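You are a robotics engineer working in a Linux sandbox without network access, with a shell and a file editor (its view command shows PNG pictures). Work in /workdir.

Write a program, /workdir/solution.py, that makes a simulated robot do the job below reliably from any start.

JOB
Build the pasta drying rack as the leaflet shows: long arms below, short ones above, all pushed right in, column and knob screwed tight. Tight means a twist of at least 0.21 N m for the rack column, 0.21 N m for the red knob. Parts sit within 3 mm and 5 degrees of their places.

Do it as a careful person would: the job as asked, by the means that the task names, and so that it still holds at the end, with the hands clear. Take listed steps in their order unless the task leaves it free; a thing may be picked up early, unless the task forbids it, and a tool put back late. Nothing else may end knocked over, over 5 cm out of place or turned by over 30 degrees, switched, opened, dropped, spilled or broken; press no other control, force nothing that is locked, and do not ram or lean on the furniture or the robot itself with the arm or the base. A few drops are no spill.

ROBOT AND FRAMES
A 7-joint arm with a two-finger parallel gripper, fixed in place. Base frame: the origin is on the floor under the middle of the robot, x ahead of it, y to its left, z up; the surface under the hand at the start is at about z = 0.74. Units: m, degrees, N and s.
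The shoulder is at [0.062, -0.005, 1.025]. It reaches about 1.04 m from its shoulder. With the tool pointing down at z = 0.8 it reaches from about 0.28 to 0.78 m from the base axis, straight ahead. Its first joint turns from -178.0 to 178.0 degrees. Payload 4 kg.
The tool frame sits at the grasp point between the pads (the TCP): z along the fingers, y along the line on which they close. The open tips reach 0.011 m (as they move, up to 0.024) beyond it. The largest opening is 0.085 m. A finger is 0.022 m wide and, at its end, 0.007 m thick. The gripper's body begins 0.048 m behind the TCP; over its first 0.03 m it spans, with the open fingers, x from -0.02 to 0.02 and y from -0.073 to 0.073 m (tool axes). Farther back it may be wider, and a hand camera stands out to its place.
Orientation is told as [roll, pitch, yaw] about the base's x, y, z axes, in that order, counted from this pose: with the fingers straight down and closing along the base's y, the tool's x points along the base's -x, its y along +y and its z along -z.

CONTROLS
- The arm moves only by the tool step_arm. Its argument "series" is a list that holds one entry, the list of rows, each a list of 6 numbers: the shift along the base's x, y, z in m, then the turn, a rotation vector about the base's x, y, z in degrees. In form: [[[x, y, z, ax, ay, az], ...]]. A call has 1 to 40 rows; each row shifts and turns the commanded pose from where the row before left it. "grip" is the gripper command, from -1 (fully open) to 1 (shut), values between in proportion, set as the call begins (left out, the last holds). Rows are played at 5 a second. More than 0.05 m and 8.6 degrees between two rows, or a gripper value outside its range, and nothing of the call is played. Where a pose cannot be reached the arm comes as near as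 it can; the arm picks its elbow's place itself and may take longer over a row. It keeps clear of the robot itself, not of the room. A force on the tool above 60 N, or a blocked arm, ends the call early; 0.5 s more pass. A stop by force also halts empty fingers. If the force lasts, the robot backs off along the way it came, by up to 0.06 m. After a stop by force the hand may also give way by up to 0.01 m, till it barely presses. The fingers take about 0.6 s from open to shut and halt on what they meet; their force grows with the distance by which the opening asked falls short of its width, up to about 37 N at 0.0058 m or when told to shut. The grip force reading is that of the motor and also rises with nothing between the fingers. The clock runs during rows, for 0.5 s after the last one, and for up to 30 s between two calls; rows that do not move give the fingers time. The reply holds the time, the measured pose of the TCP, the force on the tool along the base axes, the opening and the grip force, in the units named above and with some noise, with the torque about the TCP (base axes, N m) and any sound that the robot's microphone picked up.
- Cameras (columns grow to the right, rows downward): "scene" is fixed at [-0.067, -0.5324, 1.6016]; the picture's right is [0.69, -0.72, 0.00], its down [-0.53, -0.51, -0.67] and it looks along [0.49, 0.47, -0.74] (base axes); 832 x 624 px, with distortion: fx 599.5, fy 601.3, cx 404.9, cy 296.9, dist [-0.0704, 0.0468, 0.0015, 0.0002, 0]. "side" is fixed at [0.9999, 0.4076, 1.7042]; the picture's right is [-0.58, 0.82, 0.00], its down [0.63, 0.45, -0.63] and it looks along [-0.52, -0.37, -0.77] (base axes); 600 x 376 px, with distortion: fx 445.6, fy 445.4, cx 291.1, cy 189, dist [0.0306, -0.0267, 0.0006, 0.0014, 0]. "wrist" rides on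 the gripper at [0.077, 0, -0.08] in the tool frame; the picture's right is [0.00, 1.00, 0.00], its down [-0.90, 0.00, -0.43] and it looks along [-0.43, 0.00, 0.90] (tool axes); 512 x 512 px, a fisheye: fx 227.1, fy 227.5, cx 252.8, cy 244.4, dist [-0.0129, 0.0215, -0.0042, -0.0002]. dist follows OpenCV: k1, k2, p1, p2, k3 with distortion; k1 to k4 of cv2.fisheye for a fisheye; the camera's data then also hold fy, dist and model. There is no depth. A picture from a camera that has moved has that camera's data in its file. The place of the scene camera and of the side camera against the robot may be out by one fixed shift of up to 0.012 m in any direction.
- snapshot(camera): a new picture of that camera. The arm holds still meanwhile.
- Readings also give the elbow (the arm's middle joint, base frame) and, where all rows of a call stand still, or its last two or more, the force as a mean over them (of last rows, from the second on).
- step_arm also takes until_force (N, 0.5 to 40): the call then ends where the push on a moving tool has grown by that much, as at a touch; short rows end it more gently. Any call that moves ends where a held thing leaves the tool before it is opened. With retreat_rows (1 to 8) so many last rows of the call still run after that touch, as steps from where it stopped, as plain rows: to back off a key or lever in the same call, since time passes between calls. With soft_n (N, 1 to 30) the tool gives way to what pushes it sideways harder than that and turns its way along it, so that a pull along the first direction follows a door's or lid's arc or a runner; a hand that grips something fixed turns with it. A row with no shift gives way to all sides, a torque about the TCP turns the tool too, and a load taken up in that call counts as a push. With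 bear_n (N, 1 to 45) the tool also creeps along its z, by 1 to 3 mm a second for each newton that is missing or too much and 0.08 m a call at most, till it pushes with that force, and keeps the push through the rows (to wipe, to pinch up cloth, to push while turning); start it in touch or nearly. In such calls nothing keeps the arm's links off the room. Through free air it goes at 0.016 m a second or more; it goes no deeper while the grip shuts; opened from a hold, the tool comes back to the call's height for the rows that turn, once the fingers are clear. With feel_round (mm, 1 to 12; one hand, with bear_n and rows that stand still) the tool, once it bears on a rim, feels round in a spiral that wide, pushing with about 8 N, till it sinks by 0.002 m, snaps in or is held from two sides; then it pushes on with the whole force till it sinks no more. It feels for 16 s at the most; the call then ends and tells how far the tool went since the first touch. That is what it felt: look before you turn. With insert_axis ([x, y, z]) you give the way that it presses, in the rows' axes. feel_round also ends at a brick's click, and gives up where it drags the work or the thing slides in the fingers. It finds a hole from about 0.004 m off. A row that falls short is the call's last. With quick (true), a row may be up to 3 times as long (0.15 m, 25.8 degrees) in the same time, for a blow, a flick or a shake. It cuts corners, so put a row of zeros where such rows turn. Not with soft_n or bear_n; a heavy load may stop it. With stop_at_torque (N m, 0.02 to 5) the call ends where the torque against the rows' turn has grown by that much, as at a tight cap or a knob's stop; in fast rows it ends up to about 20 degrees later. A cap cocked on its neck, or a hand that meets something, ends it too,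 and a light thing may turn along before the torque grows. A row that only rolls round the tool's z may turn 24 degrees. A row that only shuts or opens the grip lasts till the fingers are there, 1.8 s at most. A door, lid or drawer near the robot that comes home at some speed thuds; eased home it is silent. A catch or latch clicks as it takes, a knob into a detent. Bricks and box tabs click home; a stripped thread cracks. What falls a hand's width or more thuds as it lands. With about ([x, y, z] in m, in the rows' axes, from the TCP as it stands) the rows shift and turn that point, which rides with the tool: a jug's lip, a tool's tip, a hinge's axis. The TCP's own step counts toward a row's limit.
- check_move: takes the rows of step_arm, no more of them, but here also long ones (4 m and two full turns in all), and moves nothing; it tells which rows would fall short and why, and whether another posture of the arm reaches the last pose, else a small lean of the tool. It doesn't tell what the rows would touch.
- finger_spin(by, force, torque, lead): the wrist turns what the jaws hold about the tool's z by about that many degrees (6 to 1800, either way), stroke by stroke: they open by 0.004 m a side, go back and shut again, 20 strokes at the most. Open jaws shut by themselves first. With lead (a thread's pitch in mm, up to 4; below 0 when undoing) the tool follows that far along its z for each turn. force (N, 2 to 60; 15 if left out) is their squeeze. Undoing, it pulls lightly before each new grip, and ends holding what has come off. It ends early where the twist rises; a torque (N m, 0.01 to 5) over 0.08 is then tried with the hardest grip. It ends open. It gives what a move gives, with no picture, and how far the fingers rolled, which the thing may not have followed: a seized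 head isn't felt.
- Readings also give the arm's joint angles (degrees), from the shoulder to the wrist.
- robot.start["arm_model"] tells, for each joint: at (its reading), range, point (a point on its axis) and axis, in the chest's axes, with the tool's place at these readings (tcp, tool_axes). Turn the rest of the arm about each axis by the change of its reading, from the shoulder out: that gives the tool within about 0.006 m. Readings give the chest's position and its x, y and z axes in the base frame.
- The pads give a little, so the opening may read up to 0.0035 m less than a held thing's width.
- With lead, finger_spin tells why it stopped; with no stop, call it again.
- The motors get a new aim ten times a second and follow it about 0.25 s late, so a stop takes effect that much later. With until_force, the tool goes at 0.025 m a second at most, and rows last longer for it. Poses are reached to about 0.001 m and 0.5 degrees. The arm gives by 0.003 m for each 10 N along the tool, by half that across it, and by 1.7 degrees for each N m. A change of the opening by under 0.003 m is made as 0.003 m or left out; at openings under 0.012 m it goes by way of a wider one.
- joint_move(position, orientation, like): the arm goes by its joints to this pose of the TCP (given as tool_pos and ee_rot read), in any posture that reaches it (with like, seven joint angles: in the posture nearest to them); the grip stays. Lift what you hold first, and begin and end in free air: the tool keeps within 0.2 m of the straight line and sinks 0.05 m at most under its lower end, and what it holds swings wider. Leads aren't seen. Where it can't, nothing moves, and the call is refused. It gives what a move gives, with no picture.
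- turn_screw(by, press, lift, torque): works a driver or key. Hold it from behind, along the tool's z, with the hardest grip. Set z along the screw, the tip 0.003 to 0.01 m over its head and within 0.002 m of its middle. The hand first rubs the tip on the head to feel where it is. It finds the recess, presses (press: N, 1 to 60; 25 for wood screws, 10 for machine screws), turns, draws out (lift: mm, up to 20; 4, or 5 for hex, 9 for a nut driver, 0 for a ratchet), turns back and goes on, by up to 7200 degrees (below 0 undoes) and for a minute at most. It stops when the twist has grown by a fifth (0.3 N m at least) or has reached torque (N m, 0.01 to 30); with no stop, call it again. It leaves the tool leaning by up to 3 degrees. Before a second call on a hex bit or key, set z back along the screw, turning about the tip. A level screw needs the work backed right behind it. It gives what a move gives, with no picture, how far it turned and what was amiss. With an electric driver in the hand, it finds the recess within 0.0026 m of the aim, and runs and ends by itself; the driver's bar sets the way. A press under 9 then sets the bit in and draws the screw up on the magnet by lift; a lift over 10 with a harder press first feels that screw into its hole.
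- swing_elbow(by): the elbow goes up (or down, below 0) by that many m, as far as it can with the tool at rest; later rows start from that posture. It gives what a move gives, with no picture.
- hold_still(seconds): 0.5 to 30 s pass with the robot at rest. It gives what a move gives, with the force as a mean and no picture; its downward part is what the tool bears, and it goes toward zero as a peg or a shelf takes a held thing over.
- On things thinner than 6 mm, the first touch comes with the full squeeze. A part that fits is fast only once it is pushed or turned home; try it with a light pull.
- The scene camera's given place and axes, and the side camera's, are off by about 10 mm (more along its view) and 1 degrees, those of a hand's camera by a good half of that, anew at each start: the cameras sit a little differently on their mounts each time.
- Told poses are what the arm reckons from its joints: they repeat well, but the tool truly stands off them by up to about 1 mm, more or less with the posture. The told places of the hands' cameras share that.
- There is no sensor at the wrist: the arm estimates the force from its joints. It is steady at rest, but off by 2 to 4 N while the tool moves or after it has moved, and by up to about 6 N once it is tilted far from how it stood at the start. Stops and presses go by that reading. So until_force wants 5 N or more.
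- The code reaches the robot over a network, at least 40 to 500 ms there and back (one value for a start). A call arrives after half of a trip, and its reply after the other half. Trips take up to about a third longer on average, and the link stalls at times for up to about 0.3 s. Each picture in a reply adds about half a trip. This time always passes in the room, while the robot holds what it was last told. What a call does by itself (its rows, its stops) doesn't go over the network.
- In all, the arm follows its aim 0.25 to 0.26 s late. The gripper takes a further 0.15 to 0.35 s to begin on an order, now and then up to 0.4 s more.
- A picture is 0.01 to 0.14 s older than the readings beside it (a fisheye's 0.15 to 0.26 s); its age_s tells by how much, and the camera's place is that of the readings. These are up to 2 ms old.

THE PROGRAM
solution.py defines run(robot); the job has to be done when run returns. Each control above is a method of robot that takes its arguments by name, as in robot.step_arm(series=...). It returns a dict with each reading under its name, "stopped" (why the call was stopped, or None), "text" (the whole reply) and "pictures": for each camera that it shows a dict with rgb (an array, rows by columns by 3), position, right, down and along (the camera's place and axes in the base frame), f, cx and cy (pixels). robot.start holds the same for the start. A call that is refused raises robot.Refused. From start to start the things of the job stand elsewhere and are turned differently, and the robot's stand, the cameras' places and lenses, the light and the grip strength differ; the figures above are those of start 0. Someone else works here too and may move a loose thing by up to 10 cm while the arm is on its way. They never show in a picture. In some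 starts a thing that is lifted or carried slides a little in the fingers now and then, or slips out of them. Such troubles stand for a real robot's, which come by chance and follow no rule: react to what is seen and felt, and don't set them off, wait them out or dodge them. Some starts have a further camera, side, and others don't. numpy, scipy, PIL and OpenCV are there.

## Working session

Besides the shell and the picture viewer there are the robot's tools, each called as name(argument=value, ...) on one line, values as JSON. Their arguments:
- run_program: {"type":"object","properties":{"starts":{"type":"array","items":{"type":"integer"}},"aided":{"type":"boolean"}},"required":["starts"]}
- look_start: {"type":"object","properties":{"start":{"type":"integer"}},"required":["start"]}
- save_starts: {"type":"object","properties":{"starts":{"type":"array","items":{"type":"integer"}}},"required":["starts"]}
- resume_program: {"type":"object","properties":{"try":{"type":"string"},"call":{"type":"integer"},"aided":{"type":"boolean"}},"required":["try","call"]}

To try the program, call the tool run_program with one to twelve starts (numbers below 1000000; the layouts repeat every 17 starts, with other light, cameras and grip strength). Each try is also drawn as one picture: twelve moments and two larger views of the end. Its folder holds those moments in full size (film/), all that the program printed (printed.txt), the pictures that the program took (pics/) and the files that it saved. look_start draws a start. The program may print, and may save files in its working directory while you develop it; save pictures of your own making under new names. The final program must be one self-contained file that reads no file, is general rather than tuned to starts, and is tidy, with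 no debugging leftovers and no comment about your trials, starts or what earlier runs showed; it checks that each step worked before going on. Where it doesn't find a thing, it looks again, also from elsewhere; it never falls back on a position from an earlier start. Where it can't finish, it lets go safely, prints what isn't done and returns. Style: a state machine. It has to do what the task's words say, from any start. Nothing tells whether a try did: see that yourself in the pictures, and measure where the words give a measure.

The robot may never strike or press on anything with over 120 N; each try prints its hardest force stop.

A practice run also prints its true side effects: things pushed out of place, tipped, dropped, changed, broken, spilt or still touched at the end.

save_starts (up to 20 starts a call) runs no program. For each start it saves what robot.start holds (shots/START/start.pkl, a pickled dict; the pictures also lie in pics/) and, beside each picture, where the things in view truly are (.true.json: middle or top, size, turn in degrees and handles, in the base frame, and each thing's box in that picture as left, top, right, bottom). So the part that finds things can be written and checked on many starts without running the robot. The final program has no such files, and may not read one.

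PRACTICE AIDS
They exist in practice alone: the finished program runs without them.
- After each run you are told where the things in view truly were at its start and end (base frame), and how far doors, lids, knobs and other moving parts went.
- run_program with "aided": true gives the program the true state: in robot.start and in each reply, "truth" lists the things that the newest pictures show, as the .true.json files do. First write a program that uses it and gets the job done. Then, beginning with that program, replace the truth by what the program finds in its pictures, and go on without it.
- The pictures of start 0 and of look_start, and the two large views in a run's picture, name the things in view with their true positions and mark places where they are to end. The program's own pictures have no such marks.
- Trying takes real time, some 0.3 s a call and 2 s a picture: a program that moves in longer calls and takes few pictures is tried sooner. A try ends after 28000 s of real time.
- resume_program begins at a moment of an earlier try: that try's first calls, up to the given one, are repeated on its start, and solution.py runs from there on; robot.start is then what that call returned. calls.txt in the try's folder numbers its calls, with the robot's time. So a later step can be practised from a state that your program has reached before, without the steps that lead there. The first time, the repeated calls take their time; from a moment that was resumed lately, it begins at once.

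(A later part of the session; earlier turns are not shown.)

```bash
cd /workdir && cat src/60_job.py
```

```text
# ---------------------------------------------------------------- handling

SEAT = {COLLAR: 0.027, COLUMN: 0.045, LARGE_HUB: 0.150, SLEEVE: 0.174, SMALL_HUB: 0.210, KNOB: 0.234}
REST = {**SEAT, COLUMN: 0.050, KNOB: 0.241}
STUD_TOP, ROD_TOP = 0.057, 0.245
SOCKET_DEPTH, SOCKET_PLAY = {LARGE_HUB: 0.017, SMALL_HUB: 0.0155}, 2.0
THREAD_PITCH, TIGHT = 1.25, 0.21


def swing_round(pose, angle, middle):
    """Poses that carry a pose round an upright axis by that angle."""
    p, rot = pose
    steps = np.linspace(0, angle, 2 + int(abs(angle) / 5.1))[1:]
    return [(middle + turn(UP * step) @ (p - middle), turn(UP * step) @ rot) for step in steps]


class Bench:
    """Looking, taking and leaving: what the states of the job have in common."""

    def __init__(self, robot):
        self.hand = Hand(robot)
        self.room = self.hand.room
        self.rounds = 0
        self.wood = 0.0
        self.origin = None
        self.last_place = {}
        self.failed_grips = []

    @property
    def foot(self):
        return self.room.rack[0]

    def on_rack(self, shape):
        return [part for part in self.room.rack if part.shape is shape]

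    def missing(self):
        """The shapes of the parts that are not yet on the rack, in the leaflet's order."""
        left = Counter({shape: shape.count for shape in SHAPES})
        return list((left - Counter(part.shape for part in self.room.rack)).elements())

    def seated(self, shape, heights=SEAT):
        return Part(shape, self.foot.base + UP * heights[shape])

    def strike_off(self, part):
        """Notes that it is no longer known where a part is; the search for it will begin at its last place."""
        self.room.remove(part)
        self.last_place[part.shape] = part.centre

    def look_over_table(self):
        """Pictures from above the whole table, from other places each time."""
        hand, room = self.hand, self.room
        radius, lean, offset = ((0.46, 25, 0), (0.6, 25, 13), (0.36, 15, -13))[self.rounds % 3]
        self.rounds += 1
        bearings = np.array([70, 43, 16, -11, -38]) + offset
        hand.open_to(FULL_OPENING)
        views = []
        for bearing in bearings if hand.arm.bearing(hand.p) > 16 else bearings[::-1]:
            hand.travel(room.base + toward(bearing) * radius + UP * (room.table + 0.34), tool_frame(bearing, lean))
            views.append(hand.look())
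        return views

    def look_at(self, place, distance, wish=UP):
        """A picture of a place, from as near to the wished direction as the arm and the rack allow."""
        def pose(rot):
            return place - rot[:, 2] * distance - rot @ CAMERA_AT, rot

        def worth(rot):
            hidden = any(part.hides(place - rot[:, 2] * distance, place[None])[0]
                         for part in self.room.rack if part.gap(place) > 0.005)
            return self.hand.ease([pose(rot)]) - 0.7 * angle_between(-rot[:, 2], wish) - 25 * hidden
        ways = [turn_onto(UP, wish) @ tool_frame(heading, lean)
                for lean in (0, 18, -18, 36, 54) for heading in range(0, 360, 20)]
        self.hand.travel(*pose(max(ways, key=worth)))
        return self.hand.look()

    def is_there(self, part, view, support):
        """Whether a fitted part is truly what the picture shows; an empty cradle has edges like an arm's."""
        return part.support >= support and (part.shape not in HUB_OF or warmth(view, part) > 0.7 * self.wood)

    def study(self, guesses):
        """Looks at a place from two sides; gives the part as it lies there, if one of the guesses leads to it."""
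        first = guesses[0]
        side = np.cross(UP, first.axis if first.lying else flat(first.centre - self.room.base))
        views = [self.look_at(first.centre, 0.2, unit(UP + 0.4 * sign * unit(side))) for sign in (1, -1)]
        if first.shape.lies:
            guesses = guesses[:5] + [Part(end.shape, end.base, end.axis + UP * 0.3) for end in (first, first.reversed())]
        elif not first.shape.reversible:
            guesses = guesses[:5] + [guess.reversed() for guess in guesses[:5]]
        part = max((fit(views, guess, (0.02, 0.02, 0.015), (10, 10, 10), reach=16, before=self.room.rack[1:])
                    for guess in guesses), key=lambda part: part.support)
        say(" study", part.shape.name, mm(part.centre), part.axis, round(part.support, 2), round(warmth(views[0], part) / self.wood, 2), "err", err(part))  # DEV
        if not self.is_there(part, views[0], 0.55) or any(part.overlaps(other) for other in self.room.loose):
            return None
        self.room.renew(views)
        if part.shape is COLUMN:
            return rod_first(views[0], part)
        return part.reversed() if part.shape.reversible and part.axis[2] < -0.7 else part

    def centre_rack(self, place):
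        shift = flat(place - self.foot.base)
        self.room.rack = [part.moved(shift) for part in self.room.rack]

    def sight_foot(self, view):
        """Checks that the foot stands where it stood; if not, the known rack is shifted with it."""
        before = self.room.rack[1:] + ([self.hand.held] if self.hand.load else [])
        seen = fit([view], self.foot, reach=10, before=before)
        say(" foot", mm(seen.base - self.foot.base), round(seen.support, 2))  # DEV
        if seen.support >= 0.4 and norm(np.cross(seen.base - self.foot.base, unit(view.p - seen.base))) < 0.0035:
            if len(self.room.rack) == 1:
                self.centre_rack(seen.base)
            return True
        if seen.support < 0.4 or angle_between(view.p - seen.base, UP) > 50:
            view = self.look_at(self.foot.base, 0.5)
            guesses = [self.foot] + find_parts([view], self.room, [FOOT])
            seen = max((fit([view], guess, before=before) for guess in guesses), key=lambda foot: foot.support)
            if seen.support < 0.3:
                raise Trouble("the foot is not in sight")
        self.centre_rack(seen.base)
        return False

    def view_of_rack(self, pose):
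        """A picture from a pose that depends on where the rack stands."""
        for _ in range(3):
            self.hand.travel(*pose())
            view = self.hand.look()
            if self.sight_foot(view):
                return view
        raise Trouble("the foot's place is unclear")

    def rate(self, part, grip, space):
        """How good a grip is: the arm's ease, less what the fingers lack of free space and of depth."""
        room, (p, rot), fingers = self.room, grip.pose(part, self.room), grip.fingers(part, self.room)
        rating = self.hand.ease([(p, rot), grip.pose(part, room, 0.04)])
        if not room.cradled(part):
            free = np.min(np.maximum(room.plan.read(space, fingers), fingers[:, 2] - room.table - LOW))
            rating -= 1500 * max(0.012 - free, 0.0)
        if grip.length is not None:
            rating -= 4000 * max(0.004 - grip.depth(part, room), 0.0)
        return rating - 30 * sum(norm(p - place) < 0.015 and norm(turn_of(rot @ axes.T)) < 35
                                 for place, axes in self.failed_grips)

    def ranked_grips(self, part, grips):
        """The grips with their ratings, the best first; the first in the list shows the usual way to lean."""
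        space = self.room.space_round(part)
        ratings = [self.rate(part, grip, space) - 0.4 * abs(grip.lean - grips[0].lean) - 0.4 * abs(grip.roll)
                   for grip in grips]
        return sorted(zip(grips, ratings), key=lambda entry: -entry[1])

    def take(self, part, grip):
        """Looks at a loose part from close by, grips it and lifts it."""
        hand, room = self.hand, self.room
        say("take", part.shape.name, mm(part.centre), vars(grip))  # DEV
        self.failed_grips.append(grip.pose(part, room))
        hand.open_to(grip.opening(part))
        hand.travel(*grip.pose(part, room, 0.04))
        view = hand.look()
        seen = lay_on(view, part, 16)
        say(" seen", mm(seen.centre - part.centre), round(seen.support, 2), round(warmth(view, seen) / self.wood, 2))  # DEV
        if not self.is_there(seen, view, 0.45):
            self.strike_off(part)
            self.failed_grips.pop()
            raise Trouble("the %s is not where it was seen" % part.shape.name)
        p, rot = grip.pose(seen, room)
        hand.go(*grip.pose(seen, room, 0.03), within=0.001)
        hand.shift(p - hand.p, step=0.01, until_force=12)
        if norm(hand.p - p) < 0.004:
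            hand.open_to(0.0)
        say(" gripped", hand.opening, mm(hand.p - p), hand.force)  # DEV
        if abs(hand.opening - grip.span(part)) > 0.004:
            self.strike_off(part)
            hand.open_to(grip.opening(part))
            hand.go(*grip.pose(seen, room, 0.05))
            raise Trouble("the fingers did not close on the %s" % part.shape.name)
        self.failed_grips.pop()
        room.remove(part)
        hand.hold(seen)
        self.origin = hand.held, hand.rot
        hand.go(hand.aim_p + UP * 0.04, rot)

    def put_down(self, goal, seed):
        """Sets the held part down on the table or its cradle, with the tool's axes near seed."""
        hand = self.hand
        p, rot = hand.placing(hand.load.centre, goal.centre, goal.axis, seed)
        hand.travel(p + UP * 0.05, rot)
        hand.shift(p - hand.p - UP * 0.001, step=0.01, until_force=7)
        hand.release(0.01)
        self.room.loose.append(goal)
        hand.go(hand.aim_p + unit(UP - rot[:, 1] * rot[2, 1]) * 0.05, rot)

    def measure_load(self, view):
        """The held part as the picture shows it: it may have slid or tilted between the pads."""
        hand, was = self.hand, self.hand.held
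        kept = fit([view], was, (0.001, 0.0007, 0.001), (0.3, 1.5, 0.3), hand.rot, reach=4)
        slid = fit([view], was, (0.004, 0.0007, 0.004), (0.3, 6.0, 0.3), hand.rot, reach=24)
        seen = slid if slid.support > kept.support + 0.03 else kept
        say(" in hand", mm((seen.base - was.base) @ hand.rot), mm((seen.top - was.top) @ hand.rot), round(angle_between(seen.axis, was.axis), 1), round(kept.support, 2), round(slid.support, 2), "err", err(was), err(seen))  # DEV
        if seen.support < (0.55 if was.shape in HUB_OF else 0.35):
            raise Slid("the %s does not lie in the fingers as it should" % was.shape.name)
        return seen
```

```bash
cd /workdir && sed -n 1,270p src/70_states.py
```

```text
# ---------------------------------------------------------------- the job

class Job(Bench):
    """The state machine: each state does one step, checks it and gives the next state."""

    def __init__(self, robot):
        super().__init__(robot)
        self.station = None

    # ------------------------------------------------------------ finding and fetching

    def survey(self):
        """Maps the table, finds the parts and learns how the camera sits on the hand."""
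        hand, room = self.hand, self.room
        room.rack = []
        views = self.look_over_table()
        room.chart(views)
        standing = [part for part in find_parts(views, room, SHAPES) if not part.lying]
        if len(standing) < 4:
            raise Trouble("too few of the parts are in sight")
        hand.mount, standing = fit_mount(views, standing, hand.mount, 6)
        room.table = standing[0].base[2]
        room.rack = [part for part in standing if part.shape is FOOT]
        mark = max((part for part in standing if part.shape in (COLLAR, LARGE_HUB, SMALL_HUB)),
                   key=lambda part: min(hand.ease([pose]) for pose in self.poses_round(part)))
        near = []
        for pose in self.poses_round(mark):
            hand.travel(*pose)
            near.append(hand.look())
        mount, fitted = fit_mount(views + near, standing, hand.mount, 16)
        mark = fitted[standing.index(mark)]
        say("mount", mm(mount[:3]), np.degrees(mount[3:]).round(2), "table", mm(mark.base), [round(lay_on(view, mark, 2).support, 2) for view in near])  # DEV
        if min(lay_on(view, mark, 2).support for view in near) < 0.45:
            raise Trouble("the %s did not stay in its place" % mark.shape.name)
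        hand.mount, room.table, room.rack = mount, mark.base[2], []
        room.chart(views)
        parts = find_parts(views, room, self.missing())
        arms = [part for part in parts if part.shape in HUB_OF]
        if not arms or parts[0].shape is not FOOT:
            raise Trouble("the foot or the arms are not in sight")
        room.rack, room.loose = parts[:1], parts[1:]
        self.wood = np.median([warmth(min(views, key=lambda view: norm(view.p - arm.centre)), arm) for arm in arms])
        say("found", len(parts), "wood", self.wood)  # DEV
        return self.fetch

    def poses_round(self, part):
        """Poses from which the camera sees a part near by, from several sides and in several corners of its picture."""
        bearing, poses = self.hand.arm.bearing(part.base), []
        for heading, lean, distance, ray in ((100, 0, 0.25, (0, -10)), (100, 0, 0.14, (0, -25)),
                                             (30, 10, 0.14, (30, -20)), (-50, 40, 0.15, (0, -40)),
                                             (-100, 15, 0.16, (-30, -20))):
            rot = tool_frame(bearing + heading, lean)
            p = part.top - rot @ turn([*ray, 0]) @ UP * distance - rot @ CAMERA_AT
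            poses.append((at_height(p, max(p[2], self.room.table + 0.075)), rot))
        return poses

    def search(self):
        """Looks for the next part: round the place where it was last, then all over the table."""
        hand, room, shape = self.hand, self.room, self.missing()[0]
        place = at_height(self.last_place.get(shape, self.foot.base), room.table)
        hand.open_to(FULL_OPENING)
        studied = []
        for attempt in range(4):
            views = self.look_over_table() if attempt else [self.look_at(place, 0.36)]
            room.chart(views, anew=False)
            self.forget_moved(views)
            fresh = [guesses for guesses in find_strays(views, room, shape, self.wood)
                     if sum(norm(flat(guesses[0].centre - seen)) < 0.015 for seen in studied) <= attempt // 3]
            for guesses in fresh[:3]:
                part = self.study(guesses)
                if part:
                    room.loose.append(part)
                    return self.fetch
                studied.append(guesses[0].centre)
            if attempt and self.next_part():
                return self.fetch
        raise Hopeless("the %s is nowhere to be seen" % shape.name)

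    def forget_moved(self, views):
        """Strikes off the loose parts that the pictures no longer show at their places."""
        for part in self.room.loose:
            clear = [view for view in views if angle_between(view.p - part.centre, UP) < 42
                     and view.sees(np.array([part.base, part.top])).all()
                     and not any(other.hides(view.p, part.centre[None])[0] for other in self.room.rack)]
            seen = [lay_on(view, part, 4) for view in clear]
            if seen and not any(each.support > 0.4 and norm(each.centre - part.centre) < 0.005 for each in seen):
                say(" gone", part.shape.name, mm(part.centre), [round(each.support, 2) for each in seen])  # DEV
                self.strike_off(part)

    def next_part(self):
        """Of the loose parts that the leaflet wants next, the nearest to the rack; stray arms go first."""
        known = [part for part in self.room.loose if part.shape is self.missing()[0]]
        return min(known, key=lambda part: (self.room.cradled(part), norm(part.centre - self.foot.base)), default=None)

    def fetch(self):
        """Takes the next part."""
        part = self.next_part()
        if not part:
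            return self.search
        if part.shape in HUB_OF:
            grips = arm_grips(part.shape, self.room.cradled(part))
        elif part.lying:
            grips = erecting_grips(part.shape)
        elif part.axis[2] > 0:
            grips = standing_grips(part.shape)
        else:
            return self.relay
        grip, rating = self.ranked_grips(part, grips)[0]
        say("rating", round(rating, 1))  # DEV
        if part.lying and part.shape not in HUB_OF and rating < 3:
            return self.relay
        if rating < -500:
            raise Hopeless("the %s is out of reach" % part.shape.name)
        self.take(part, grip)
        return self.plug if part.shape in HUB_OF else self.stack

    def relay(self):
        """Lays a part that is upside down, or lies awkwardly, where the hand can take it so as to stand it up."""
        hand, room, part = self.hand, self.room, self.next_part()
        shape, space = part.shape, room.space_round(part)
        ranked = self.ranked_grips(part, carrying_grips(shape) if part.lying else tipping_grips())
        grips = [grip for grip, rating in ranked[:6] if rating > max(ranked[0][1] - 12, -500)]
        places = room.plan.points[::4, ::4].reshape(-1, 3) * [1, 1, 0] + UP * (room.table + shape.radius)
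        options = []
        for heading in range(0, 360, 15):
            spine = places[:, None] + np.outer(np.linspace(0, shape.extent, 7), toward(heading))
            free = np.min([room.plan.read(grid, spine) for grid in (space, room.to_edge - 0.03, room.to_tall)], (0, 2))
            options += [Part(shape, place, toward(heading)) for place in places[free > 0.03 + shape.radius]]
        options.sort(key=lambda laid: norm(laid.at(shape.extent / 2) - part.at(shape.extent / 2))
                     + 0.001 * angle_between(laid.axis, part.axis))
        for laid in options[::3] if grips else []:
            if self.rate(laid, erecting_grips(shape)[0], space) < 13:
                continue
            for grip in grips:
                level = (Grip(grip.heading, grip.lean, 0.0, grip.length, grip.width) if part.lying
                         else Grip(180, -45, 0.0, shape.length / 2))
                if self.rate(laid, level, space) > 10:
                    self.take(part, grip)
                    self.put_down(laid if hand.held.axis @ part.axis > 0 else laid.reversed(), level.axes(laid))
                    return self.fetch
        raise Hopeless("the %s cannot be brought to a place where it can be stood up" % shape.name)

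    def put_back(self):
        """Returns the held part to where it was taken."""
        self.put_down(*self.origin)
        return self.fetch

    # ------------------------------------------------------------ the parts on the stud and the rod

    def stack(self):
        """Slides the held part over the stud or the rod, down to where it rests."""
        hand, shape = self.hand, self.hand.load.shape
        tip, aside = STUD_TOP if shape in (COLLAR, COLUMN) else ROD_TOP, 0.0 if shape is COLUMN else 0.1

        def over(heading, height, back=0.0):
            p, rot = hand.placing(hand.load.base, self.foot.base + UP * height, UP, tool_frame(heading))
            return p - unit(flat(rot[:, 2])) * back, rot
        heading = max(range(0, 360, 15), key=lambda heading: hand.ease(
            [over(heading, tip + 0.04, aside), over(heading, tip + 0.02), over(heading, REST[shape])]))
        hand.hold(self.measure_load(self.view_of_rack(lambda: over(heading, tip + 0.04, aside))))
        hand.go(*over(heading, tip + 0.025))
        hand.go(*over(heading, tip + 0.004), within=0.0005, point=hand.load.base)
        ckpt(self, shape.name + " over")  # DEV
        with suppress(Dropped):
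            self.lower(REST[shape], tip)
        hand.release(0.016)
        self.room.rack.append(self.seated(shape))
        return self.check_stacked

    def lower(self, rest, tip):
        """Lowers the held part until its base is at that height, feeling for the way where it catches."""
        hand, play = self.hand, min(0.006, (tip - rest) / 4)

        def left():
            return hand.held.base[2] - self.room.table - rest
        for _ in range(4):
            hand.shift(-UP * (left() + 0.002), step=0.005, until_force=9)
            say(" lowered", mm(hand.held.base - self.foot.base), hand.force)  # DEV
            if left() > play:
                hand.play(hand.STILL * 2, bear_n=12, feel_round=3, insert_axis=[0, 0, -1])
                say(" felt", mm(hand.held.base - self.foot.base), hand.force)  # DEV
            if left() <= max(play, 0.002):
                return
        hand.shift(UP * (tip + 0.02 - rest - left()), step=0.01)
        raise Trouble("the %s does not go down" % hand.load.shape.name)

    def height_seen(self, part, view):
        """By how much a part on the rack sits higher than it is held to; None if it is not seen there."""
        others = [other for other in self.room.rack if other.shape in HUB_OF]
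        seen = fit([view], part, (0.0015, 0.0015, 0.01), (1, 1, 0.001), reach=10, before=others)
        say(" seated", mm(seen.base - part.base), seen.axis, round(seen.support, 2), "err", err(seen))  # DEV
        if seen.support < 0.35:
            return None
        if seen.support > 0.5 and part.shape is not COLUMN:
            self.centre_rack(seen.base)
        return seen.base[2] - part.base[2]

    def rise_of(self, part):
        """The same, from up to three sides."""
        bearing = self.hand.arm.bearing(part.base)
        for side in (180, 90, 270):
            rise = self.height_seen(part, self.look_at(part.centre, 0.19, unit(UP + toward(bearing + side))))
            if rise is not None:
                return rise
        return None

    def check_stacked(self):
        """Draws the fingers off the part just stacked and looks whether it rests where it should."""
        hand, shape = self.hand, self.room.rack[-1].shape
        hand.shift(UP * 0.02 - unit(flat(hand.rot[:, 2])) * 0.07)
        rise = self.height_seen(self.seated(shape, REST), hand.look())
        if rise is None or abs(rise) > 0.0025:
            rise = self.rise_of(self.seated(shape, REST))
        if rise is None:
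            self.room.rack.pop()
            self.last_place[shape] = self.foot.base
            return self.search
        if rise > 0.003:
            raise Hopeless("the %s is stuck above its seat" % shape.name)
        return {COLUMN: self.screw_column, KNOB: self.screw_knob}.get(shape, self.fetch)

    def spin(self, height, opening, turns, **turning):
        """Grips the rack from above at that height and screws what is there down; gives the twist that stopped it."""
        hand, p = self.hand, self.foot.base + UP * height
        rot = max((tool_frame(heading) for heading in range(0, 360, 15)),
                  key=lambda rot: hand.ease([(p, rot), (p + UP * 0.07, rot)]) - 0.1 * abs(hand.arm.posture(p, rot)[6]))
        hand.open_to(opening)
        hand.travel(p + UP * 0.07, rot)
        hand.go(p, rot, within=0.0007)
        left = 360 * turns
        for _ in range(8):
            reply = hand.robot.finger_spin(by=min(left, 1800), lead=THREAD_PITCH, **turning)
            hand.note(reply)
            say(" spin", {k: v for k, v in reply.items() if k not in hand.robot.start}, reply["stopped"], repr(reply["text"].split("chest axes")[1][60:]))  # DEV
            left -= abs(reply["fingers rolled"])
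            if reply["stopped"] or left < 60:
                break
        hand.open_to(opening)
        hand.go(hand.aim_p + UP * 0.07, hand.aim_rot)
        stop = reply["stopped"] or ""
        slip = re.search(r"([\d.]+) N m", stop)
        return turning["torque"] if "torque asked" in stop else float(slip.group(1)) if slip else 0.0

    def screw_column(self):
        """Runs the column down the stud by its rod."""
        self.spin(0.225, 0.03, 5.2, force=40)
        return self.tighten_column

    def tighten_column(self):
        """Twists the column by its wood until the pads slip; the knob's harder twist passes through it later."""
        hand = self.hand

        def pose(heading, back=0.0):
            rot = tool_frame(heading, -45)
            return self.foot.base + UP * 0.115 - rot[:, 2] * 0.003 + toward(heading) * back, rot
        heading = max(range(0, 360, 15), key=lambda heading: hand.ease(
            [pose(heading, 0.07), pose(heading), pose(heading - 40)]))
        hand.open_to(0.05)
        rise = self.height_seen(self.seated(COLUMN), self.view_of_rack(lambda: pose(heading, 0.07)))
        if rise is not None and rise > 0.002:
            return self.screw_column
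        ckpt(self, "before tightening")  # DEV
        strokes = []
        while len(strokes) < 2 or len(strokes) < 5 and np.mean(strokes) < TIGHT:
            hand.go(*pose(heading + 8), within=0.001)
            hand.follow([pose(heading)])
            hand.open_to(0.0)
            twists = []
```

```bash
cd /workdir && sed -n 271,510p src/70_states.py; cat dev/tools2.py
```

```text
            for step in swing_round(pose(heading), -40, self.foot.base):
                hand.follow([step])
                twists.append(hand.reply["torque"][2])
            hand.open_to(0.05)
            say(" twist", twists, hand.reply["torque"][2], round(np.mean(twists[2:]) - hand.reply["torque"][2], 2))  # DEV
            strokes.append(np.mean(twists[2:]) - hand.reply["torque"][2])
        hand.go(*pose(heading - 40, 0.07))
        return self.fetch if np.mean(strokes) > TIGHT / 2 else self.screw_column

    def screw_knob(self):
        """Runs the knob down the rod until it is tight."""
        tight = self.spin(0.2695, 0.05, 8, force=30, torque=0.35) > 1.2 * TIGHT
        rise = self.rise_of(self.seated(KNOB))
        if rise is None:
            raise Trouble("the red knob is not in sight on the rod")
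        return self.finish if tight and rise < 0.002 else self.screw_knob

    # ------------------------------------------------------------ the arms

    def facing(self, hub, azimuth, radius, aside=0.0):
        """The pose of the tool that points the held arm at a socket, with its tip that far from the hub's middle."""
        outward = unit(np.cross(toward(azimuth + 90), hub.axis))
        place = hub.centre + outward * radius + toward(azimuth + 90) * aside
        return self.hand.placing(self.hand.load.top, place, -outward, tool_frame(azimuth + 180, 20))

    def sighting(self, hub, azimuth):
        """The pose from which the camera looks at the hub's side, over the held arm."""
        rot = tool_frame(azimuth + 180, 42)
        return hub.centre + toward(azimuth) * 0.2 + UP * 0.07 - rot @ CAMERA_AT, rot

    def choose_station(self, hub, pitch):
        """The side of the rack at which the hand works best; for short arms it lies between two long ones."""
        below = self.on_rack(LONG_ARM) if hub.shape is SMALL_HUB else []
        sides = heading_of(below[0].axis) + np.arange(30, 360, 60) if below else range(0, 360, 10)
        return max(sides, key=lambda azimuth: self.hand.ease(
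            [self.sighting(hub, azimuth)] + [self.facing(hub, azimuth + step, radius) for radius in (0.01, 0.05)
                                             for step in (-pitch / 2, 0, pitch / 2, pitch)]))

    def aim_at_socket(self):
        """Measures the hub, the azimuth of its open socket nearest to the station, and the held arm."""
        hand, shape = self.hand, self.hand.load.shape
        far = self.view_of_rack(lambda: self.sighting(self.seated(HUB_OF[shape]), self.station))
        before = self.on_rack(shape) + [hand.held]
        hub = fit([far], self.seated(HUB_OF[shape]), (0.001, 0.001, 0.0005), (2, 2, 0.001), reach=6, before=before)
        azimuths = self.station + np.arange(-1, 1, 0.01) * (180 / shape.count + 8)
        match = socket_match(far, hub, azimuths)
        azimuth = azimuths[np.argmax(match - 0.005 * np.abs(azimuths - self.station))]
        say(" far", round(azimuth - self.station, 1), round(match.max(), 2), round(wrap(azimuth - true_yaw(hub.shape), 360 / shape.count), 1))  # DEV
        if match.max() < 0.3:
            self.station -= 120 / shape.count
            raise Trouble("no open socket is in sight")
        hand.go(*self.facing(hub, azimuth, hub.shape.radius + 0.028, aside=-0.024))
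        near, was = hand.look(), hand.held
        seen = self.measure_load(near)
        if angle_between(seen.axis, was.axis) > 4 or norm(seen.top - was.top) > 0.005:
            raise Slid("the %s has slid in the fingers" % shape.name)
        axes = np.column_stack([was.axis, hand.rot[:, 1], np.cross(was.axis, hand.rot[:, 1])])
        hand.hold(fit([near], was, (0.004, 0.0007, 1e-5), (0.001, 0.001, 0.3), axes, reach=6))
        hub = fit([far, near], self.seated(hub.shape), (0.003, 0.003, 0.0003), (2, 2, 0.001), reach=6,
                  before=self.on_rack(shape) + [hand.held])
        azimuths = azimuth + np.arange(-8, 8, 0.5)
        azimuth = azimuths[np.argmax(socket_match(far, hub, azimuths) + socket_match(near, hub, azimuths))]
        say(" hub", mm(hub.centre - self.seated(hub.shape).centre), np.degrees(hub.axis[:2]).round(1), round(hub.support, 2), "az err", round(wrap(azimuth - true_yaw(hub.shape), 360 / shape.count), 1), "err", err(hub))  # DEV
        if hub.support < 0.35:
            raise Trouble("the %s is not clearly seen" % hub.shape.name)
        return hub, azimuth

    def push_in(self, hub):
        """Pushes the held arm toward the bottom of its socket; gives how deep it is in."""
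        hand = self.hand

        def depth():
            return hub.shape.radius - norm(hand.held.top - hub.centre)
        inward = hand.held.axis
        hand.shift(inward * (SOCKET_DEPTH[hub.shape] + 0.005 - depth()), step=0.003, until_force=6)
        say(" in", mm(depth()), round(hand.force @ inward, 1), bool(hand.reply["stopped"]))  # DEV
        if (hand.aim_p - hand.p) @ inward > 0.001:
            hand.shift(inward * ((hand.p - hand.aim_p) @ inward))
        return depth()

    def plug(self):
        """Pushes the held arm into an open socket, trying higher and lower after a miss, and turns the hub on."""
        hand, shape = self.hand, self.hand.load.shape
        if not self.on_rack(shape):
            self.station = self.choose_station(self.seated(HUB_OF[shape]), 360 / shape.count)
        for rise in (0.0, 0.0025, -0.0025):
            hub, azimuth = self.aim_at_socket()
            hand.go(*self.facing(hub.moved(UP * rise), azimuth, hub.shape.radius + 0.014))
            hand.go(*self.facing(hub.moved(UP * rise), azimuth, hub.shape.radius + 0.006), 0.0006, hand.load.top)
            ckpt(self, "before socket")  # DEV
            with suppress(Dropped):
                if not 0.007 < self.push_in(hub) < SOCKET_DEPTH[hub.shape] + 0.0045:
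                    hand.shift(-hand.held.axis * 0.025)
                    continue
                self.turn_hub(hub, self.next_azimuth(shape))
            return self.leave_arm(hub, len(self.on_rack(shape)) + 1)
        raise Slid("the %s misses its socket" % shape.name)

    def next_azimuth(self, shape):
        """Where the held arm is left: one socket on, or in the end square with the long arms, or clear of the parts."""
        rack = self.room.rack
        if len(self.on_rack(shape)) < shape.count - 1:
            return self.station + 360 / shape.count
        if shape is SHORT_ARM:
            return self.station + wrap(heading_of(self.on_rack(LONG_ARM)[0].axis) - self.station, 30)
        near = [part for part in self.room.loose if not part.lying and norm(part.centre - self.foot.base) < 0.3]

        def access(azimuth):
            self.room.rack = self.with_arms(shape, azimuth, shape.count)
            ratings = [self.ranked_grips(part, standing_grips(part.shape)[::2])[0][1] for part in near]
            self.room.rack = rack
            return min(ratings, default=0.0)
        return max(self.station + np.arange(0, 60, 10), key=access)

    def with_arms(self, shape, azimuth, count):
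        """The rack with that many arms of this shape, the newest at the azimuth."""
        hub = self.seated(HUB_OF[shape])
        spokes = [toward(azimuth + k * 360 / shape.count) for k in range(count)[::-1]]
        return [part for part in self.room.rack if part.shape is not shape] + [
            Part(shape, hub.centre + spoke * (hub.shape.radius - SOCKET_DEPTH[hub.shape]), spoke) for spoke in spokes]

    def turn_hub(self, hub, azimuth):
        """Leads the held arm round to an azimuth, with the hub after it, and pushes it home once more."""
        hand = self.hand
        angle = wrap(azimuth - heading_of(-hand.held.axis))
        poses = swing_round((hand.aim_p, hand.aim_rot), angle + SOCKET_PLAY * np.sign(angle), hub.centre)
        hand.follow(poses + swing_round(poses[-1], -SOCKET_PLAY * np.sign(angle), hub.centre), until_force=14)
        say(" swung", round(angle, 1), hand.reply["stopped"])  # DEV
        self.push_in(hub)

    def leave_arm(self, hub, count):
        """Lets go of the arm in the hub and notes where the hub's arms now stand."""
        arm = self.hand.release(0.012)
        self.centre_rack(hub.centre)
        self.room.rack = self.with_arms(arm.shape, heading_of(-arm.axis), count)
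        self.hand.shift(UP * 0.035)
        return self.check_arm

    def check_arm(self):
        """Looks square on at the outer end of the arm just left, to see whether it is right in."""
        home = self.room.rack[-1]
        side = np.cross(UP, home.axis)
        for sign in (1, -1):
            view = self.look_at(home.top, 0.15, unit(UP + 0.35 * sign * side))
            seen = fit([view], home, (0.01, 0.004, 0.004), (0.001, 3, 3), np.column_stack([home.axis, side, UP]),
                       reach=24, before=self.room.rack[:-1])
            out = (seen.top - home.top) @ home.axis
            say(" arm out by", mm(out), "droop", mm(seen.top[2] - home.top[2]), "turn", round(wrap(heading_of(seen.axis) - heading_of(home.axis)), 1), round(seen.support, 2), "err", err(home))  # DEV
            if seen.support > 0.35:
                if out > 0.002:
                    return self.press_arm
                return self.align if self.missing()[0] is KNOB else self.fetch
        self.room.rack.pop()
        self.last_place[home.shape] = home.centre
        return self.search

    def press_arm(self):
        """Takes the last arm again, sets it level, turns its hub to the right place and pushes it home."""
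        hand, arm = self.hand, self.room.rack[-1]
        hub, azimuth = self.seated(HUB_OF[arm.shape]), heading_of(arm.axis)
        grip = Grip(180, 20, 0, 0.1 if arm.shape is LONG_ARM else 0.063)
        hand.open_to(grip.opening(arm))
        hand.travel(*grip.pose(arm, self.room, 0.04))
        axes = np.column_stack([arm.axis, np.cross(UP, arm.axis), UP])
        arm = fit([hand.look()], Part(arm.shape, arm.base, arm.axis - UP * 0.045), (0.01, 0.004, 1e-5),
                  (0.001, 0.001, 3), axes, reach=16, before=[hub])
        say(" regrip", round(arm.support, 2), "err", err(arm))  # DEV
        if arm.support < 0.35:
            return self.check_arm
        hand.go(*grip.pose(arm, self.room, 0.02), within=0.001)
        hand.shift(grip.pose(arm, self.room)[0] - hand.p, step=0.01, until_force=8)
        hand.open_to(0.0)
        hand.hold(arm)
        count = len(self.on_rack(arm.shape))
        if self.missing()[0] is KNOB:
            azimuth += wrap(heading_of(self.on_rack(LONG_ARM)[0].axis) - azimuth, 30)
        with suppress(Dropped):
            hand.follow([self.facing(hub, heading_of(arm.axis), norm(arm.base - hub.centre))])
            self.push_in(hub)
            self.turn_hub(hub, azimuth)
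        return self.leave_arm(hub, count)

    def misalignment(self):
        """Looks down on the rack; gives by how much the short arms stand off their places against the long ones."""
        middle = self.foot.base
        view = self.look_at(middle + UP * ROD_TOP, 0.2)
        for shape in HUB_OF:
            rot = turn(UP * turn_of_arms(view, self.on_rack(shape), middle))
            say(" arms turned", turn_of(rot)[2].round(1), "true", round(wrap(heading_of(rot @ self.on_rack(shape)[0].axis) - true_yaw(HUB_OF[shape]), 30), 1))  # DEV
            self.room.rack = [part.moved(middle - rot @ middle, rot) if part.shape is shape else part
                              for part in self.room.rack]
        return wrap(heading_of(self.on_rack(SHORT_ARM)[0].axis) - heading_of(self.on_rack(LONG_ARM)[0].axis), 30)

    def align(self):
        """Checks, before the knob clamps them, that the two hubs stand as the leaflet shows."""
        return self.press_arm if abs(self.misalignment()) > 2.5 else self.fetch

    # ------------------------------------------------------------ the end

    def finish(self):
        off = self.misalignment()
        print("The rack is built." if abs(off) < 5 else "Not done: the short arms stand %.0f degrees off." % off)

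    def give_up(self):
        """Lets go safely and tells what is not done."""
        hand = self.hand
        with suppress(Trouble, hand.robot.Refused):
            if hand.load:
                self.put_down(*self.origin)
        with suppress(Trouble, hand.robot.Refused):
            if not hand.load:
                hand.open_to(hand.opening + 0.012)
                hand.shift(UP * max(self.room.table + 0.34 - hand.p[2], 0.0), until_force=10)
        names = list(dict.fromkeys(shape.name for shape in self.missing()))
        print("Not done: %s, and the final tightening." % ", ".join(names or ["the last checks"]))

    def recovery(self, state, trouble, visits):
        """The state that follows when one has failed."""
        if isinstance(trouble, Hopeless):
            return self.give_up
        if isinstance(trouble, Dropped):
            self.last_place[self.hand.lost.shape] = self.hand.lost.centre
            return self.search
        if self.hand.load and (isinstance(trouble, Slid) or state in (self.fetch, self.relay) or visits % 3 == 0):
            return self.put_back
        return state

    def run(self, state):
        visits = Counter()
        while state:
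            ckpt(self, "STATE " + state.__name__)  # DEV
            step = state.__name__, len(self.room.rack)
            visits[step] += 1
            try:
                state = state() if visits[step] <= 8 else self.give_up
            except (Trouble, self.hand.robot.Refused) as trouble:
                print("Trouble: %s." % trouble)
                say("TROUBLE", trouble)  # DEV
                state = self.recovery(state, trouble, visits[step])


# ---- development only
import pickle as _pk, os as _os, json as _js, traceback as _tb
np.set_printoptions(precision=3, suppress=True, linewidth=160)
class Logged:
    def __init__(s, robot):
        s._r = robot; s.start = robot.start; s.Refused = robot.Refused; s.log = []; s.n = 0; s.last = robot.start; s.truth = robot.start.get('truth'); s.f = open('trace.txt', 'w'); s.notes = open('notes.txt', 'w'); s.job = None
    def __getattr__(s, name):
        f = getattr(s._r, name)
        def call(**kw):
            h = s.job and s.job.hand
            if name == 'step_arm' and DROPS and h and h.load and h.load.shape.name == DROPS[0][0] and len(kw['series'][0]) > 8 and 'until_force' not in kw:
                frac = DROPS.pop(0)[1]; rows = kw['series'][0]; still = [[0.0] * 6]
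                call(series=[rows[:int(len(rows) * frac)]]); say('INJECT drop at', s.last['tool_pos'], s.last['ee_rot'])
                call(series=[still], grip=max(-1, 1 - 2 * (h.opening + 0.01) / 0.085)); r = dict(call(series=[still * 3], grip=1.0)); r['stopped'] = 'left the tool'
                return r
            s.n += 1
            try: r = f(**kw)
            except s.Refused as e:
                print(s.n, name, 'REFUSED', e, file=s.f, flush=True); raise
            if r.get('truth'): s.truth = r['truth']
            if 'tool_pos' in r: s.last = r
            a = {k: (v if k != 'series' else (len(v[0]), np.round(np.sum(v[0], 0) * [1e3, 1e3, 1e3, 1, 1, 1], 1).tolist())) for k, v in kw.items() if k not in ('like', 'position', 'orientation')}
            skip = ('t:', 'tool_pos', 'ee_rot', 'wrist_force', 'torque:', 'opening', 'finger_force', 'joint angles', 'elbow', 'chest', 'joints allow', 'taken', 'mean force')
            extra = ' | '.join(l for l in r['text'].split('\n') if not l.startswith(skip))
            if 'tool_pos' in r: print(s.n, name, a, '-> t', r['t'], r['tool_pos'], r['ee_rot'], 'F', r['wrist_force'], 'T', r['torque'], 'op', r['opening'], r['finger_force'], 'q', [round(x) for x in r['joint angles']], extra, file=s.f, flush=True)
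            else: print(s.n, name, a, extra, ('pic %d' % len(s.log)) if name == 'snapshot' else '', file=s.f, flush=True)
            if name == 'snapshot':
                pic = dict(r['pictures'][kw['camera']]); pic.update(call=s.n, cam=kw['camera'], truth=r.get('truth'), **{k: s.last[k] for k in ('tool_pos', 'ee_rot', 'opening')})
                if s.job:
                    h = s.job.hand; tup = lambda p: (SHAPES.index(p.shape), p.base.copy(), p.axis.copy())
                    pic.update(mount=h.mount.copy(), table=h.room.table, rack=[tup(p) for p in h.room.rack], loose=[tup(p) for p in h.room.loose], load=h.load and tup(h.held), where=[f.name for f in _tb.extract_stack()[-7:-2]])
                s.log.append(pic)
            return r
        return call
    def save(s): _pk.dump(s.log, open('log.pkl', 'wb'))
    def true(s, name): return [t for t in s.truth if name in t['name']]
L = None
def say(*a):
    print('#', *a, file=L.f, flush=True); print('[%d]' % L.n, *a, file=L.notes, flush=True)
def mm(v): return (np.array(v) * 1000).round(1).tolist()
TRUE_NAMES = {'collar': 'dark foot collar', 'column': 'rack column', 'long arm': 'long rack arm', 'short arm': 'short rack arm'}
def err(part):
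    ts = [t for t in (L.truth or []) if t['name'] == TRUE_NAMES.get(part.shape.name, part.shape.name)]
    if not ts: return None
    c = part.at(part.shape.extent / 2); t = min(ts, key=lambda t: norm(t['centre'] - c)); d = np.array(t['centre']) - c
    if part.shape.count > 1:
        A = np.column_stack([part.axis, unit(np.cross(UP, part.axis)), UP])
        return mm(d @ A), round(min(t['tilt'], 180 - t['tilt']) - 90), mm(t['foot_top_z'][0] + 0.006 - part.top[2])
    return mm(d), t['tilt']
def true_yaw(shape):
    if not L.truth: return float('nan')
    t = L.true(shape.name)
    if not t: t = [x for p in L.log if p['truth'] for x in p['truth'] if x['name'] == shape.name][-1:]
    return t[0]['yaw']
class _P(_pk.Pickler):
    def persistent_id(s, o):
        if isinstance(o, type) and globals().get(o.__name__) is o: return 'c' + o.__name__
        if isinstance(o, Shape): return 'c' + [k for k, v in globals().items() if v is o and k.isupper()][0]
        if isinstance(o, Logged): return 'r'
        if isinstance(o, View): return 'n'
        if isinstance(o, Plan): return 'p'
def ckpt(job, label=''):
    if label.startswith('STATE') or ALL_CKPT:
        with open('ckpt_%d.pkl' % L.n, 'wb') as f: _P(f).dump((label, job))
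    say('CKPT', label, 't', L.last['t'])
    if UNTIL and label == 'STATE fetch' and len(job.room.rack) >= UNTIL: raise SystemError('until')
def restore(name, call):
    class U(_pk.Unpickler):
        def persistent_load(s, k): return L if k == 'r' else None if k in 'np' else globals()[k[1:]]
    import glob
    L.n = call
    label, job = U(open(glob.glob('/workdir/runs/%s*/ckpt_%d.pkl' % (name, call))[0], 'rb')).load()
    job.room.plan = Room(job.room.base).plan
    return label, job
DROPS = []; UNTIL = 0; RESUME = None; ALL_CKPT = False; BODY = None
def run(robot):
    global L
    L = Logged(robot)
    try:
        if RESUME: label, job = restore(*RESUME)
        else: label, job = 'STATE survey', Job(L)
        L.job = job
        if BODY: BODY(job)
        else: job.run(getattr(job, label.split()[1]))
    except SystemError: pass
    except Exception: 
        say(_tb.format_exc()); print(_tb.format_exc()[-400:])
    finally: L.save(); print('t', L.last['t'], 'calls', L.n)
```

```bash
cd /workdir && cat dev/dry.py && cat dev/ed.py && cat dev/off.py && (timeout 550 python3 /tmp/rooms.py)
```

```text
exec(open('/workdir/dev/off.py').read())
import time
VERB=False
def say(*a):
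    if VERB or a[0] in ('TROUBLE','   route','   fell short'): NOTES.append(' '.join(str(x) for x in a))
def ckpt(job,label=''):
    if label.startswith('STATE'): STATES.append(label.split()[1])
def err(p): return None
def true_yaw(s): return 0.0
def fit(views,guess,*a,**k):
    p=guess.moved(0.0); p.support=1.0; return p
def warmth(v,p): return 1.0
def socket_match(view,hub,az): return 1-0.001*np.abs(az-np.mean(az))
def turn_of_arms(*a): return 0.0
Hand.look=lambda self: (self.robot.count('look'), types.SimpleNamespace(p=self.p+self.rot@CAMERA_AT))[1]
class Fake:
    class Refused(Exception): pass
    def __init__(s,start):
        s.start=start; s.arm=Kinematics(start); s.p=np.array(start['tool_pos']); s.rot=Rotation.from_euler('xyz',start['ee_rot'],degrees=True).as_matrix()@TOOL_DOWN
        s.open=0.085; s.n=Counter(); s.worst=(99,); s.gap=(9,); s.job=None; s.tq=0
    def count(s,k): s.n[k]+=1
    def reply(s,**k):
        return dict({'tool_pos':s.p.tolist(),'ee_rot':Rotation.from_matrix(s.rot@TOOL_DOWN).as_euler('xyz',degrees=True).tolist(),'wrist_force':[0,0,0],'torque':[0,0,s.tq],'opening':s.open,'joint angles':s.arm.posture(s.p,s.rot).tolist(),'stopped':None,'text':'chest axes'},**k)
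    def step_arm(s,series,grip=None,**o):
        s.count('calls'); h=s.job.hand
        assert 1<=len(series[0])<=40
        qs=[]
        for row in np.array(series[0]):
            assert norm(row[:3])<=0.05 and norm(row[3:])<=8.6,row
            s.p=s.p+row[:3]; s.rot=turn(row[3:])@s.rot; s.count('rows'); qs.append(s.arm.posture(s.p,s.rot))
        where=(STATES[-1],len(h.room.rack))
        s.worst=min(s.worst,(round(min(s.arm.leeway(q) for q in qs)),)+where)
        g=h.gaps(qs,False)[:,:10]; s.gap=min(s.gap,(round(g.min(),3),int(g.min(0).argmin()))+where)
        if grip is not None:
            s.open=(1-grip)/2*0.085; s.tq=0
            if grip==1: s.open=s.want; s.tq=0.4
        return s.reply()
    def swing_elbow(s,by): return s.reply()
    def finger_spin(s,by,**k): return s.reply(**{'fingers rolled':by,'stopped':'tight' if 'torque' in k else None})
def setup(s):
    global NOTES,STATES
    NOTES,STATES=[],['init']
    start=pickle.load(open('/workdir/shots/%d/start.pkl'%(s-17),'rb'))
    r=Fake(start); job=Job(r); r.job=job; room=job.room
    room.table,room.to_tall,room.to_wall,room.to_edge,room.taken,parts=pickle.load(open('/tmp/room%d.pkl'%s,'rb'))
    parts=[P(t) for t in parts]; room.rack,room.loose=parts[:1],parts[1:]; job.wood=1.0
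    take=job.take
    def take2(part,grip):
        r.want=grip.span(part); GR.append((part.shape.name[:7],grip.heading,grip.lean,grip.roll)); take(part,grip)
    job.take=take2
    return r,job
if __name__=='__main__':
    for s in map(int,sys.argv[1:]):
        GR=[]; t0=time.time(); r,job=setup(s)
        job.look_over_table(); job.run(job.fetch)
        print(s,dict(r.n),'leeway',r.worst,'gap',r.gap,'relays',STATES.count('relay'),'cpu',round(time.time()-t0),NOTES,flush=True)
def sub(f,a,b,n=1):
    s=open(f).read(); assert s.count(a)>=1,(f,a); assert n==0 or s.count(a)==n,(f,a,s.count(a)); open(f,'w').write(s.replace(a,b))
B,H,V,F,G,J,S=['/workdir/src/'+x+'.py' for x in ('10_base','20_hand','30_view','40_find','50_grip','60_job','70_states')]
import sys,pickle,glob,types
sys.path.insert(0,'/workdir/dev')
for f in sorted(glob.glob('/workdir/src/[0-8]*.py')): exec(compile(open(f).read(),f,'exec'))
np.set_printoptions(precision=3,suppress=True,linewidth=160)
def mm(v): return (np.array(v)*1000).round(1).tolist()
def load(run): return pickle.load(open(glob.glob('/workdir/runs/%03d_*/log.pkl'%run)[0] if isinstance(run,int) else '/workdir/runs/%s/log.pkl'%run,'rb'))
def fake(pic,mount=np.zeros(6)):
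    h=types.SimpleNamespace(p=np.array(pic['tool_pos']),rot=Rotation.from_euler('xyz',pic['ee_rot'],degrees=True).as_matrix()@TOOL_DOWN,opening=pic['opening'],mount=mount)
    h.eye_p=np.array([0.0775,0,-0.0799]); h.eye_rot=np.array([[0,1,0],[-0.9026,0,-0.4305],[-0.4305,0,0.9026]]).T
    return h
def mkview(pic,mount=np.zeros(6)): return View(pic,fake(pic,mount))
def draw(v,parts,size=512,box=None,gain=1.0):
    if box is None: box=(0,0,512)
    x,y,n=box
    im=cv2.resize(np.clip(v.rgb[y:y+n,x:x+n]*gain,0,255).astype('uint8'),(size,size),interpolation=cv2.INTER_CUBIC)
    for part in parts:
        A=frame_about(part.axis); P=part.shape.outline((v.p-part.base)@A)[0]@A.T+part.base; ok=v.sees(P)
        for u,k in zip((v.project(P)-[x,y]+.5)*size/n,ok): cv2.circle(im,tuple(u.astype(int)),1,(0,255,0) if k else (255,0,255),-1)
    return im
def sheet(ims,cols,out='/tmp/a.png'):
    ims=list(ims)+[ims[0]*0]*(-len(ims)%cols)
    cv2.imwrite(out,np.vstack([np.hstack(ims[i:i+cols]) for i in range(0,len(ims),cols)])[...,::-1])
def survey_log(s): return [p for p in load(('018' if s<26 else '019')+'_start%d'%s) if p['cam']=='wrist']
TN={'marble foot':FOOT,'dark foot collar':COLLAR,'large hub':LARGE_HUB,'long rack arm':LONG_ARM,'spacer sleeve':SLEEVE,'small hub':SMALL_HUB,'short rack arm':SHORT_ARM,'rack column':COLUMN}
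def tparts(truth):
    out=[]
    for t in truth:
        sh=TN.get(t['name'])
        if sh is None: continue
        c=np.array(t['centre'])
        if sh is COLUMN: a=toward(t['yaw']); out.append(Part(sh,c-a*0.1,a))
        elif sh.lies: a=toward(t['yaw']+90); out.append(Part(sh,c-a*sh.length/2,a))
        else: out.append(Part(sh,at_height(c,t['foot_top_z'][0])))
    return out
def P(t): return Part(SHAPES[t[0]],t[1],t[2])
def lview(p): return mkview(p,p['mount'])
def bycall(log,c): return [p for p in log if p['call']==c][0]
def crop(v,point,n,parts=(),size=400,gain=1.0):
    u=v.project(point); x,y=np.clip((u-n/2).astype(int),0,512-n); return draw(v,parts,size,(x,y,n),gain)
def job_at(run,call):
    class U(pickle.Unpickler):
        def persistent_load(s,k): return None if k in 'npr' else globals()[k[1:]]
    label,job=U(open('/workdir/runs/%s/ckpt_%d.pkl'%(run,call),'rb')).load(); job.room.plan=Room(job.room.base).plan
    return job
def say(*a): print(*a)
def err(p): return ''
17 17 maxerr 2.5 wood [1.02 1.23 1.4 ] edge 52.70000076293945 tall 51.599998474121094 23.5
18 17 maxerr 3.0 wood [0.69 0.79 1.37] edge 42.0 tall 77.9000015258789 23.0
19 17 maxerr 4.1 wood [1.67 1.82 1.91] edge 84.0 tall 108.0 18.9
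20 17 maxerr 1.3 wood [1.16 1.46 1.56] edge 96.0 tall 78.0 21.2
21 17 maxerr 2.6 wood [1.55 1.9  2.03] edge 139.1999969482422 tall 127.19999694824219 21.3
22 17 maxerr 2.3 wood [1.53 1.69 1.87] edge 39.5 tall 105.5 22.9
23 17 maxerr 3.3 wood [0.   1.97 2.16] edge 72.0 tall 127.0 16.8
24 17 maxerr 3.2 wood [0.91 0.97 1.14] edge 96.0 tall 84.0 27.1
25 17 maxerr 1.6 wood [1.79 2.04 2.26] edge 63.599998474121094 tall 55.20000076293945 19.2
26 17 maxerr 2.8 wood [1.15 1.77 1.91] edge 55.20000076293945 tall 115.0999984741211 20.8
27 17 maxerr 2.1 wood [1.23 1.59 1.69] edge 148.6999969482422 tall 55.20000076293945 24.8
28 17 maxerr 3.2 wood [1.13 1.38 1.57] edge 63.599998474121094 tall 85.0999984741211 19.2
29 17 maxerr 2.3 wood [1.26 1.32 1.4 ] edge 78.0 tall 66.0 20.4
30 17 maxerr 3.8 wood [0.   1.29 1.48] edge 60.0 tall 60.0 16.3
31 17 maxerr 4.0 wood [1.54 1.66 2.01] edge 124.69999694824219 tall 140.1999969482422 19.0
32 17 maxerr 1.5 wood [1.21 1.36 1.85] edge 58.79999923706055 tall 50.400001525878906 15.9
33 17 maxerr 2.7 wood [1.38 1.49 1.76] edge 63.599998474121094 tall 148.60000610351562 16.8
```

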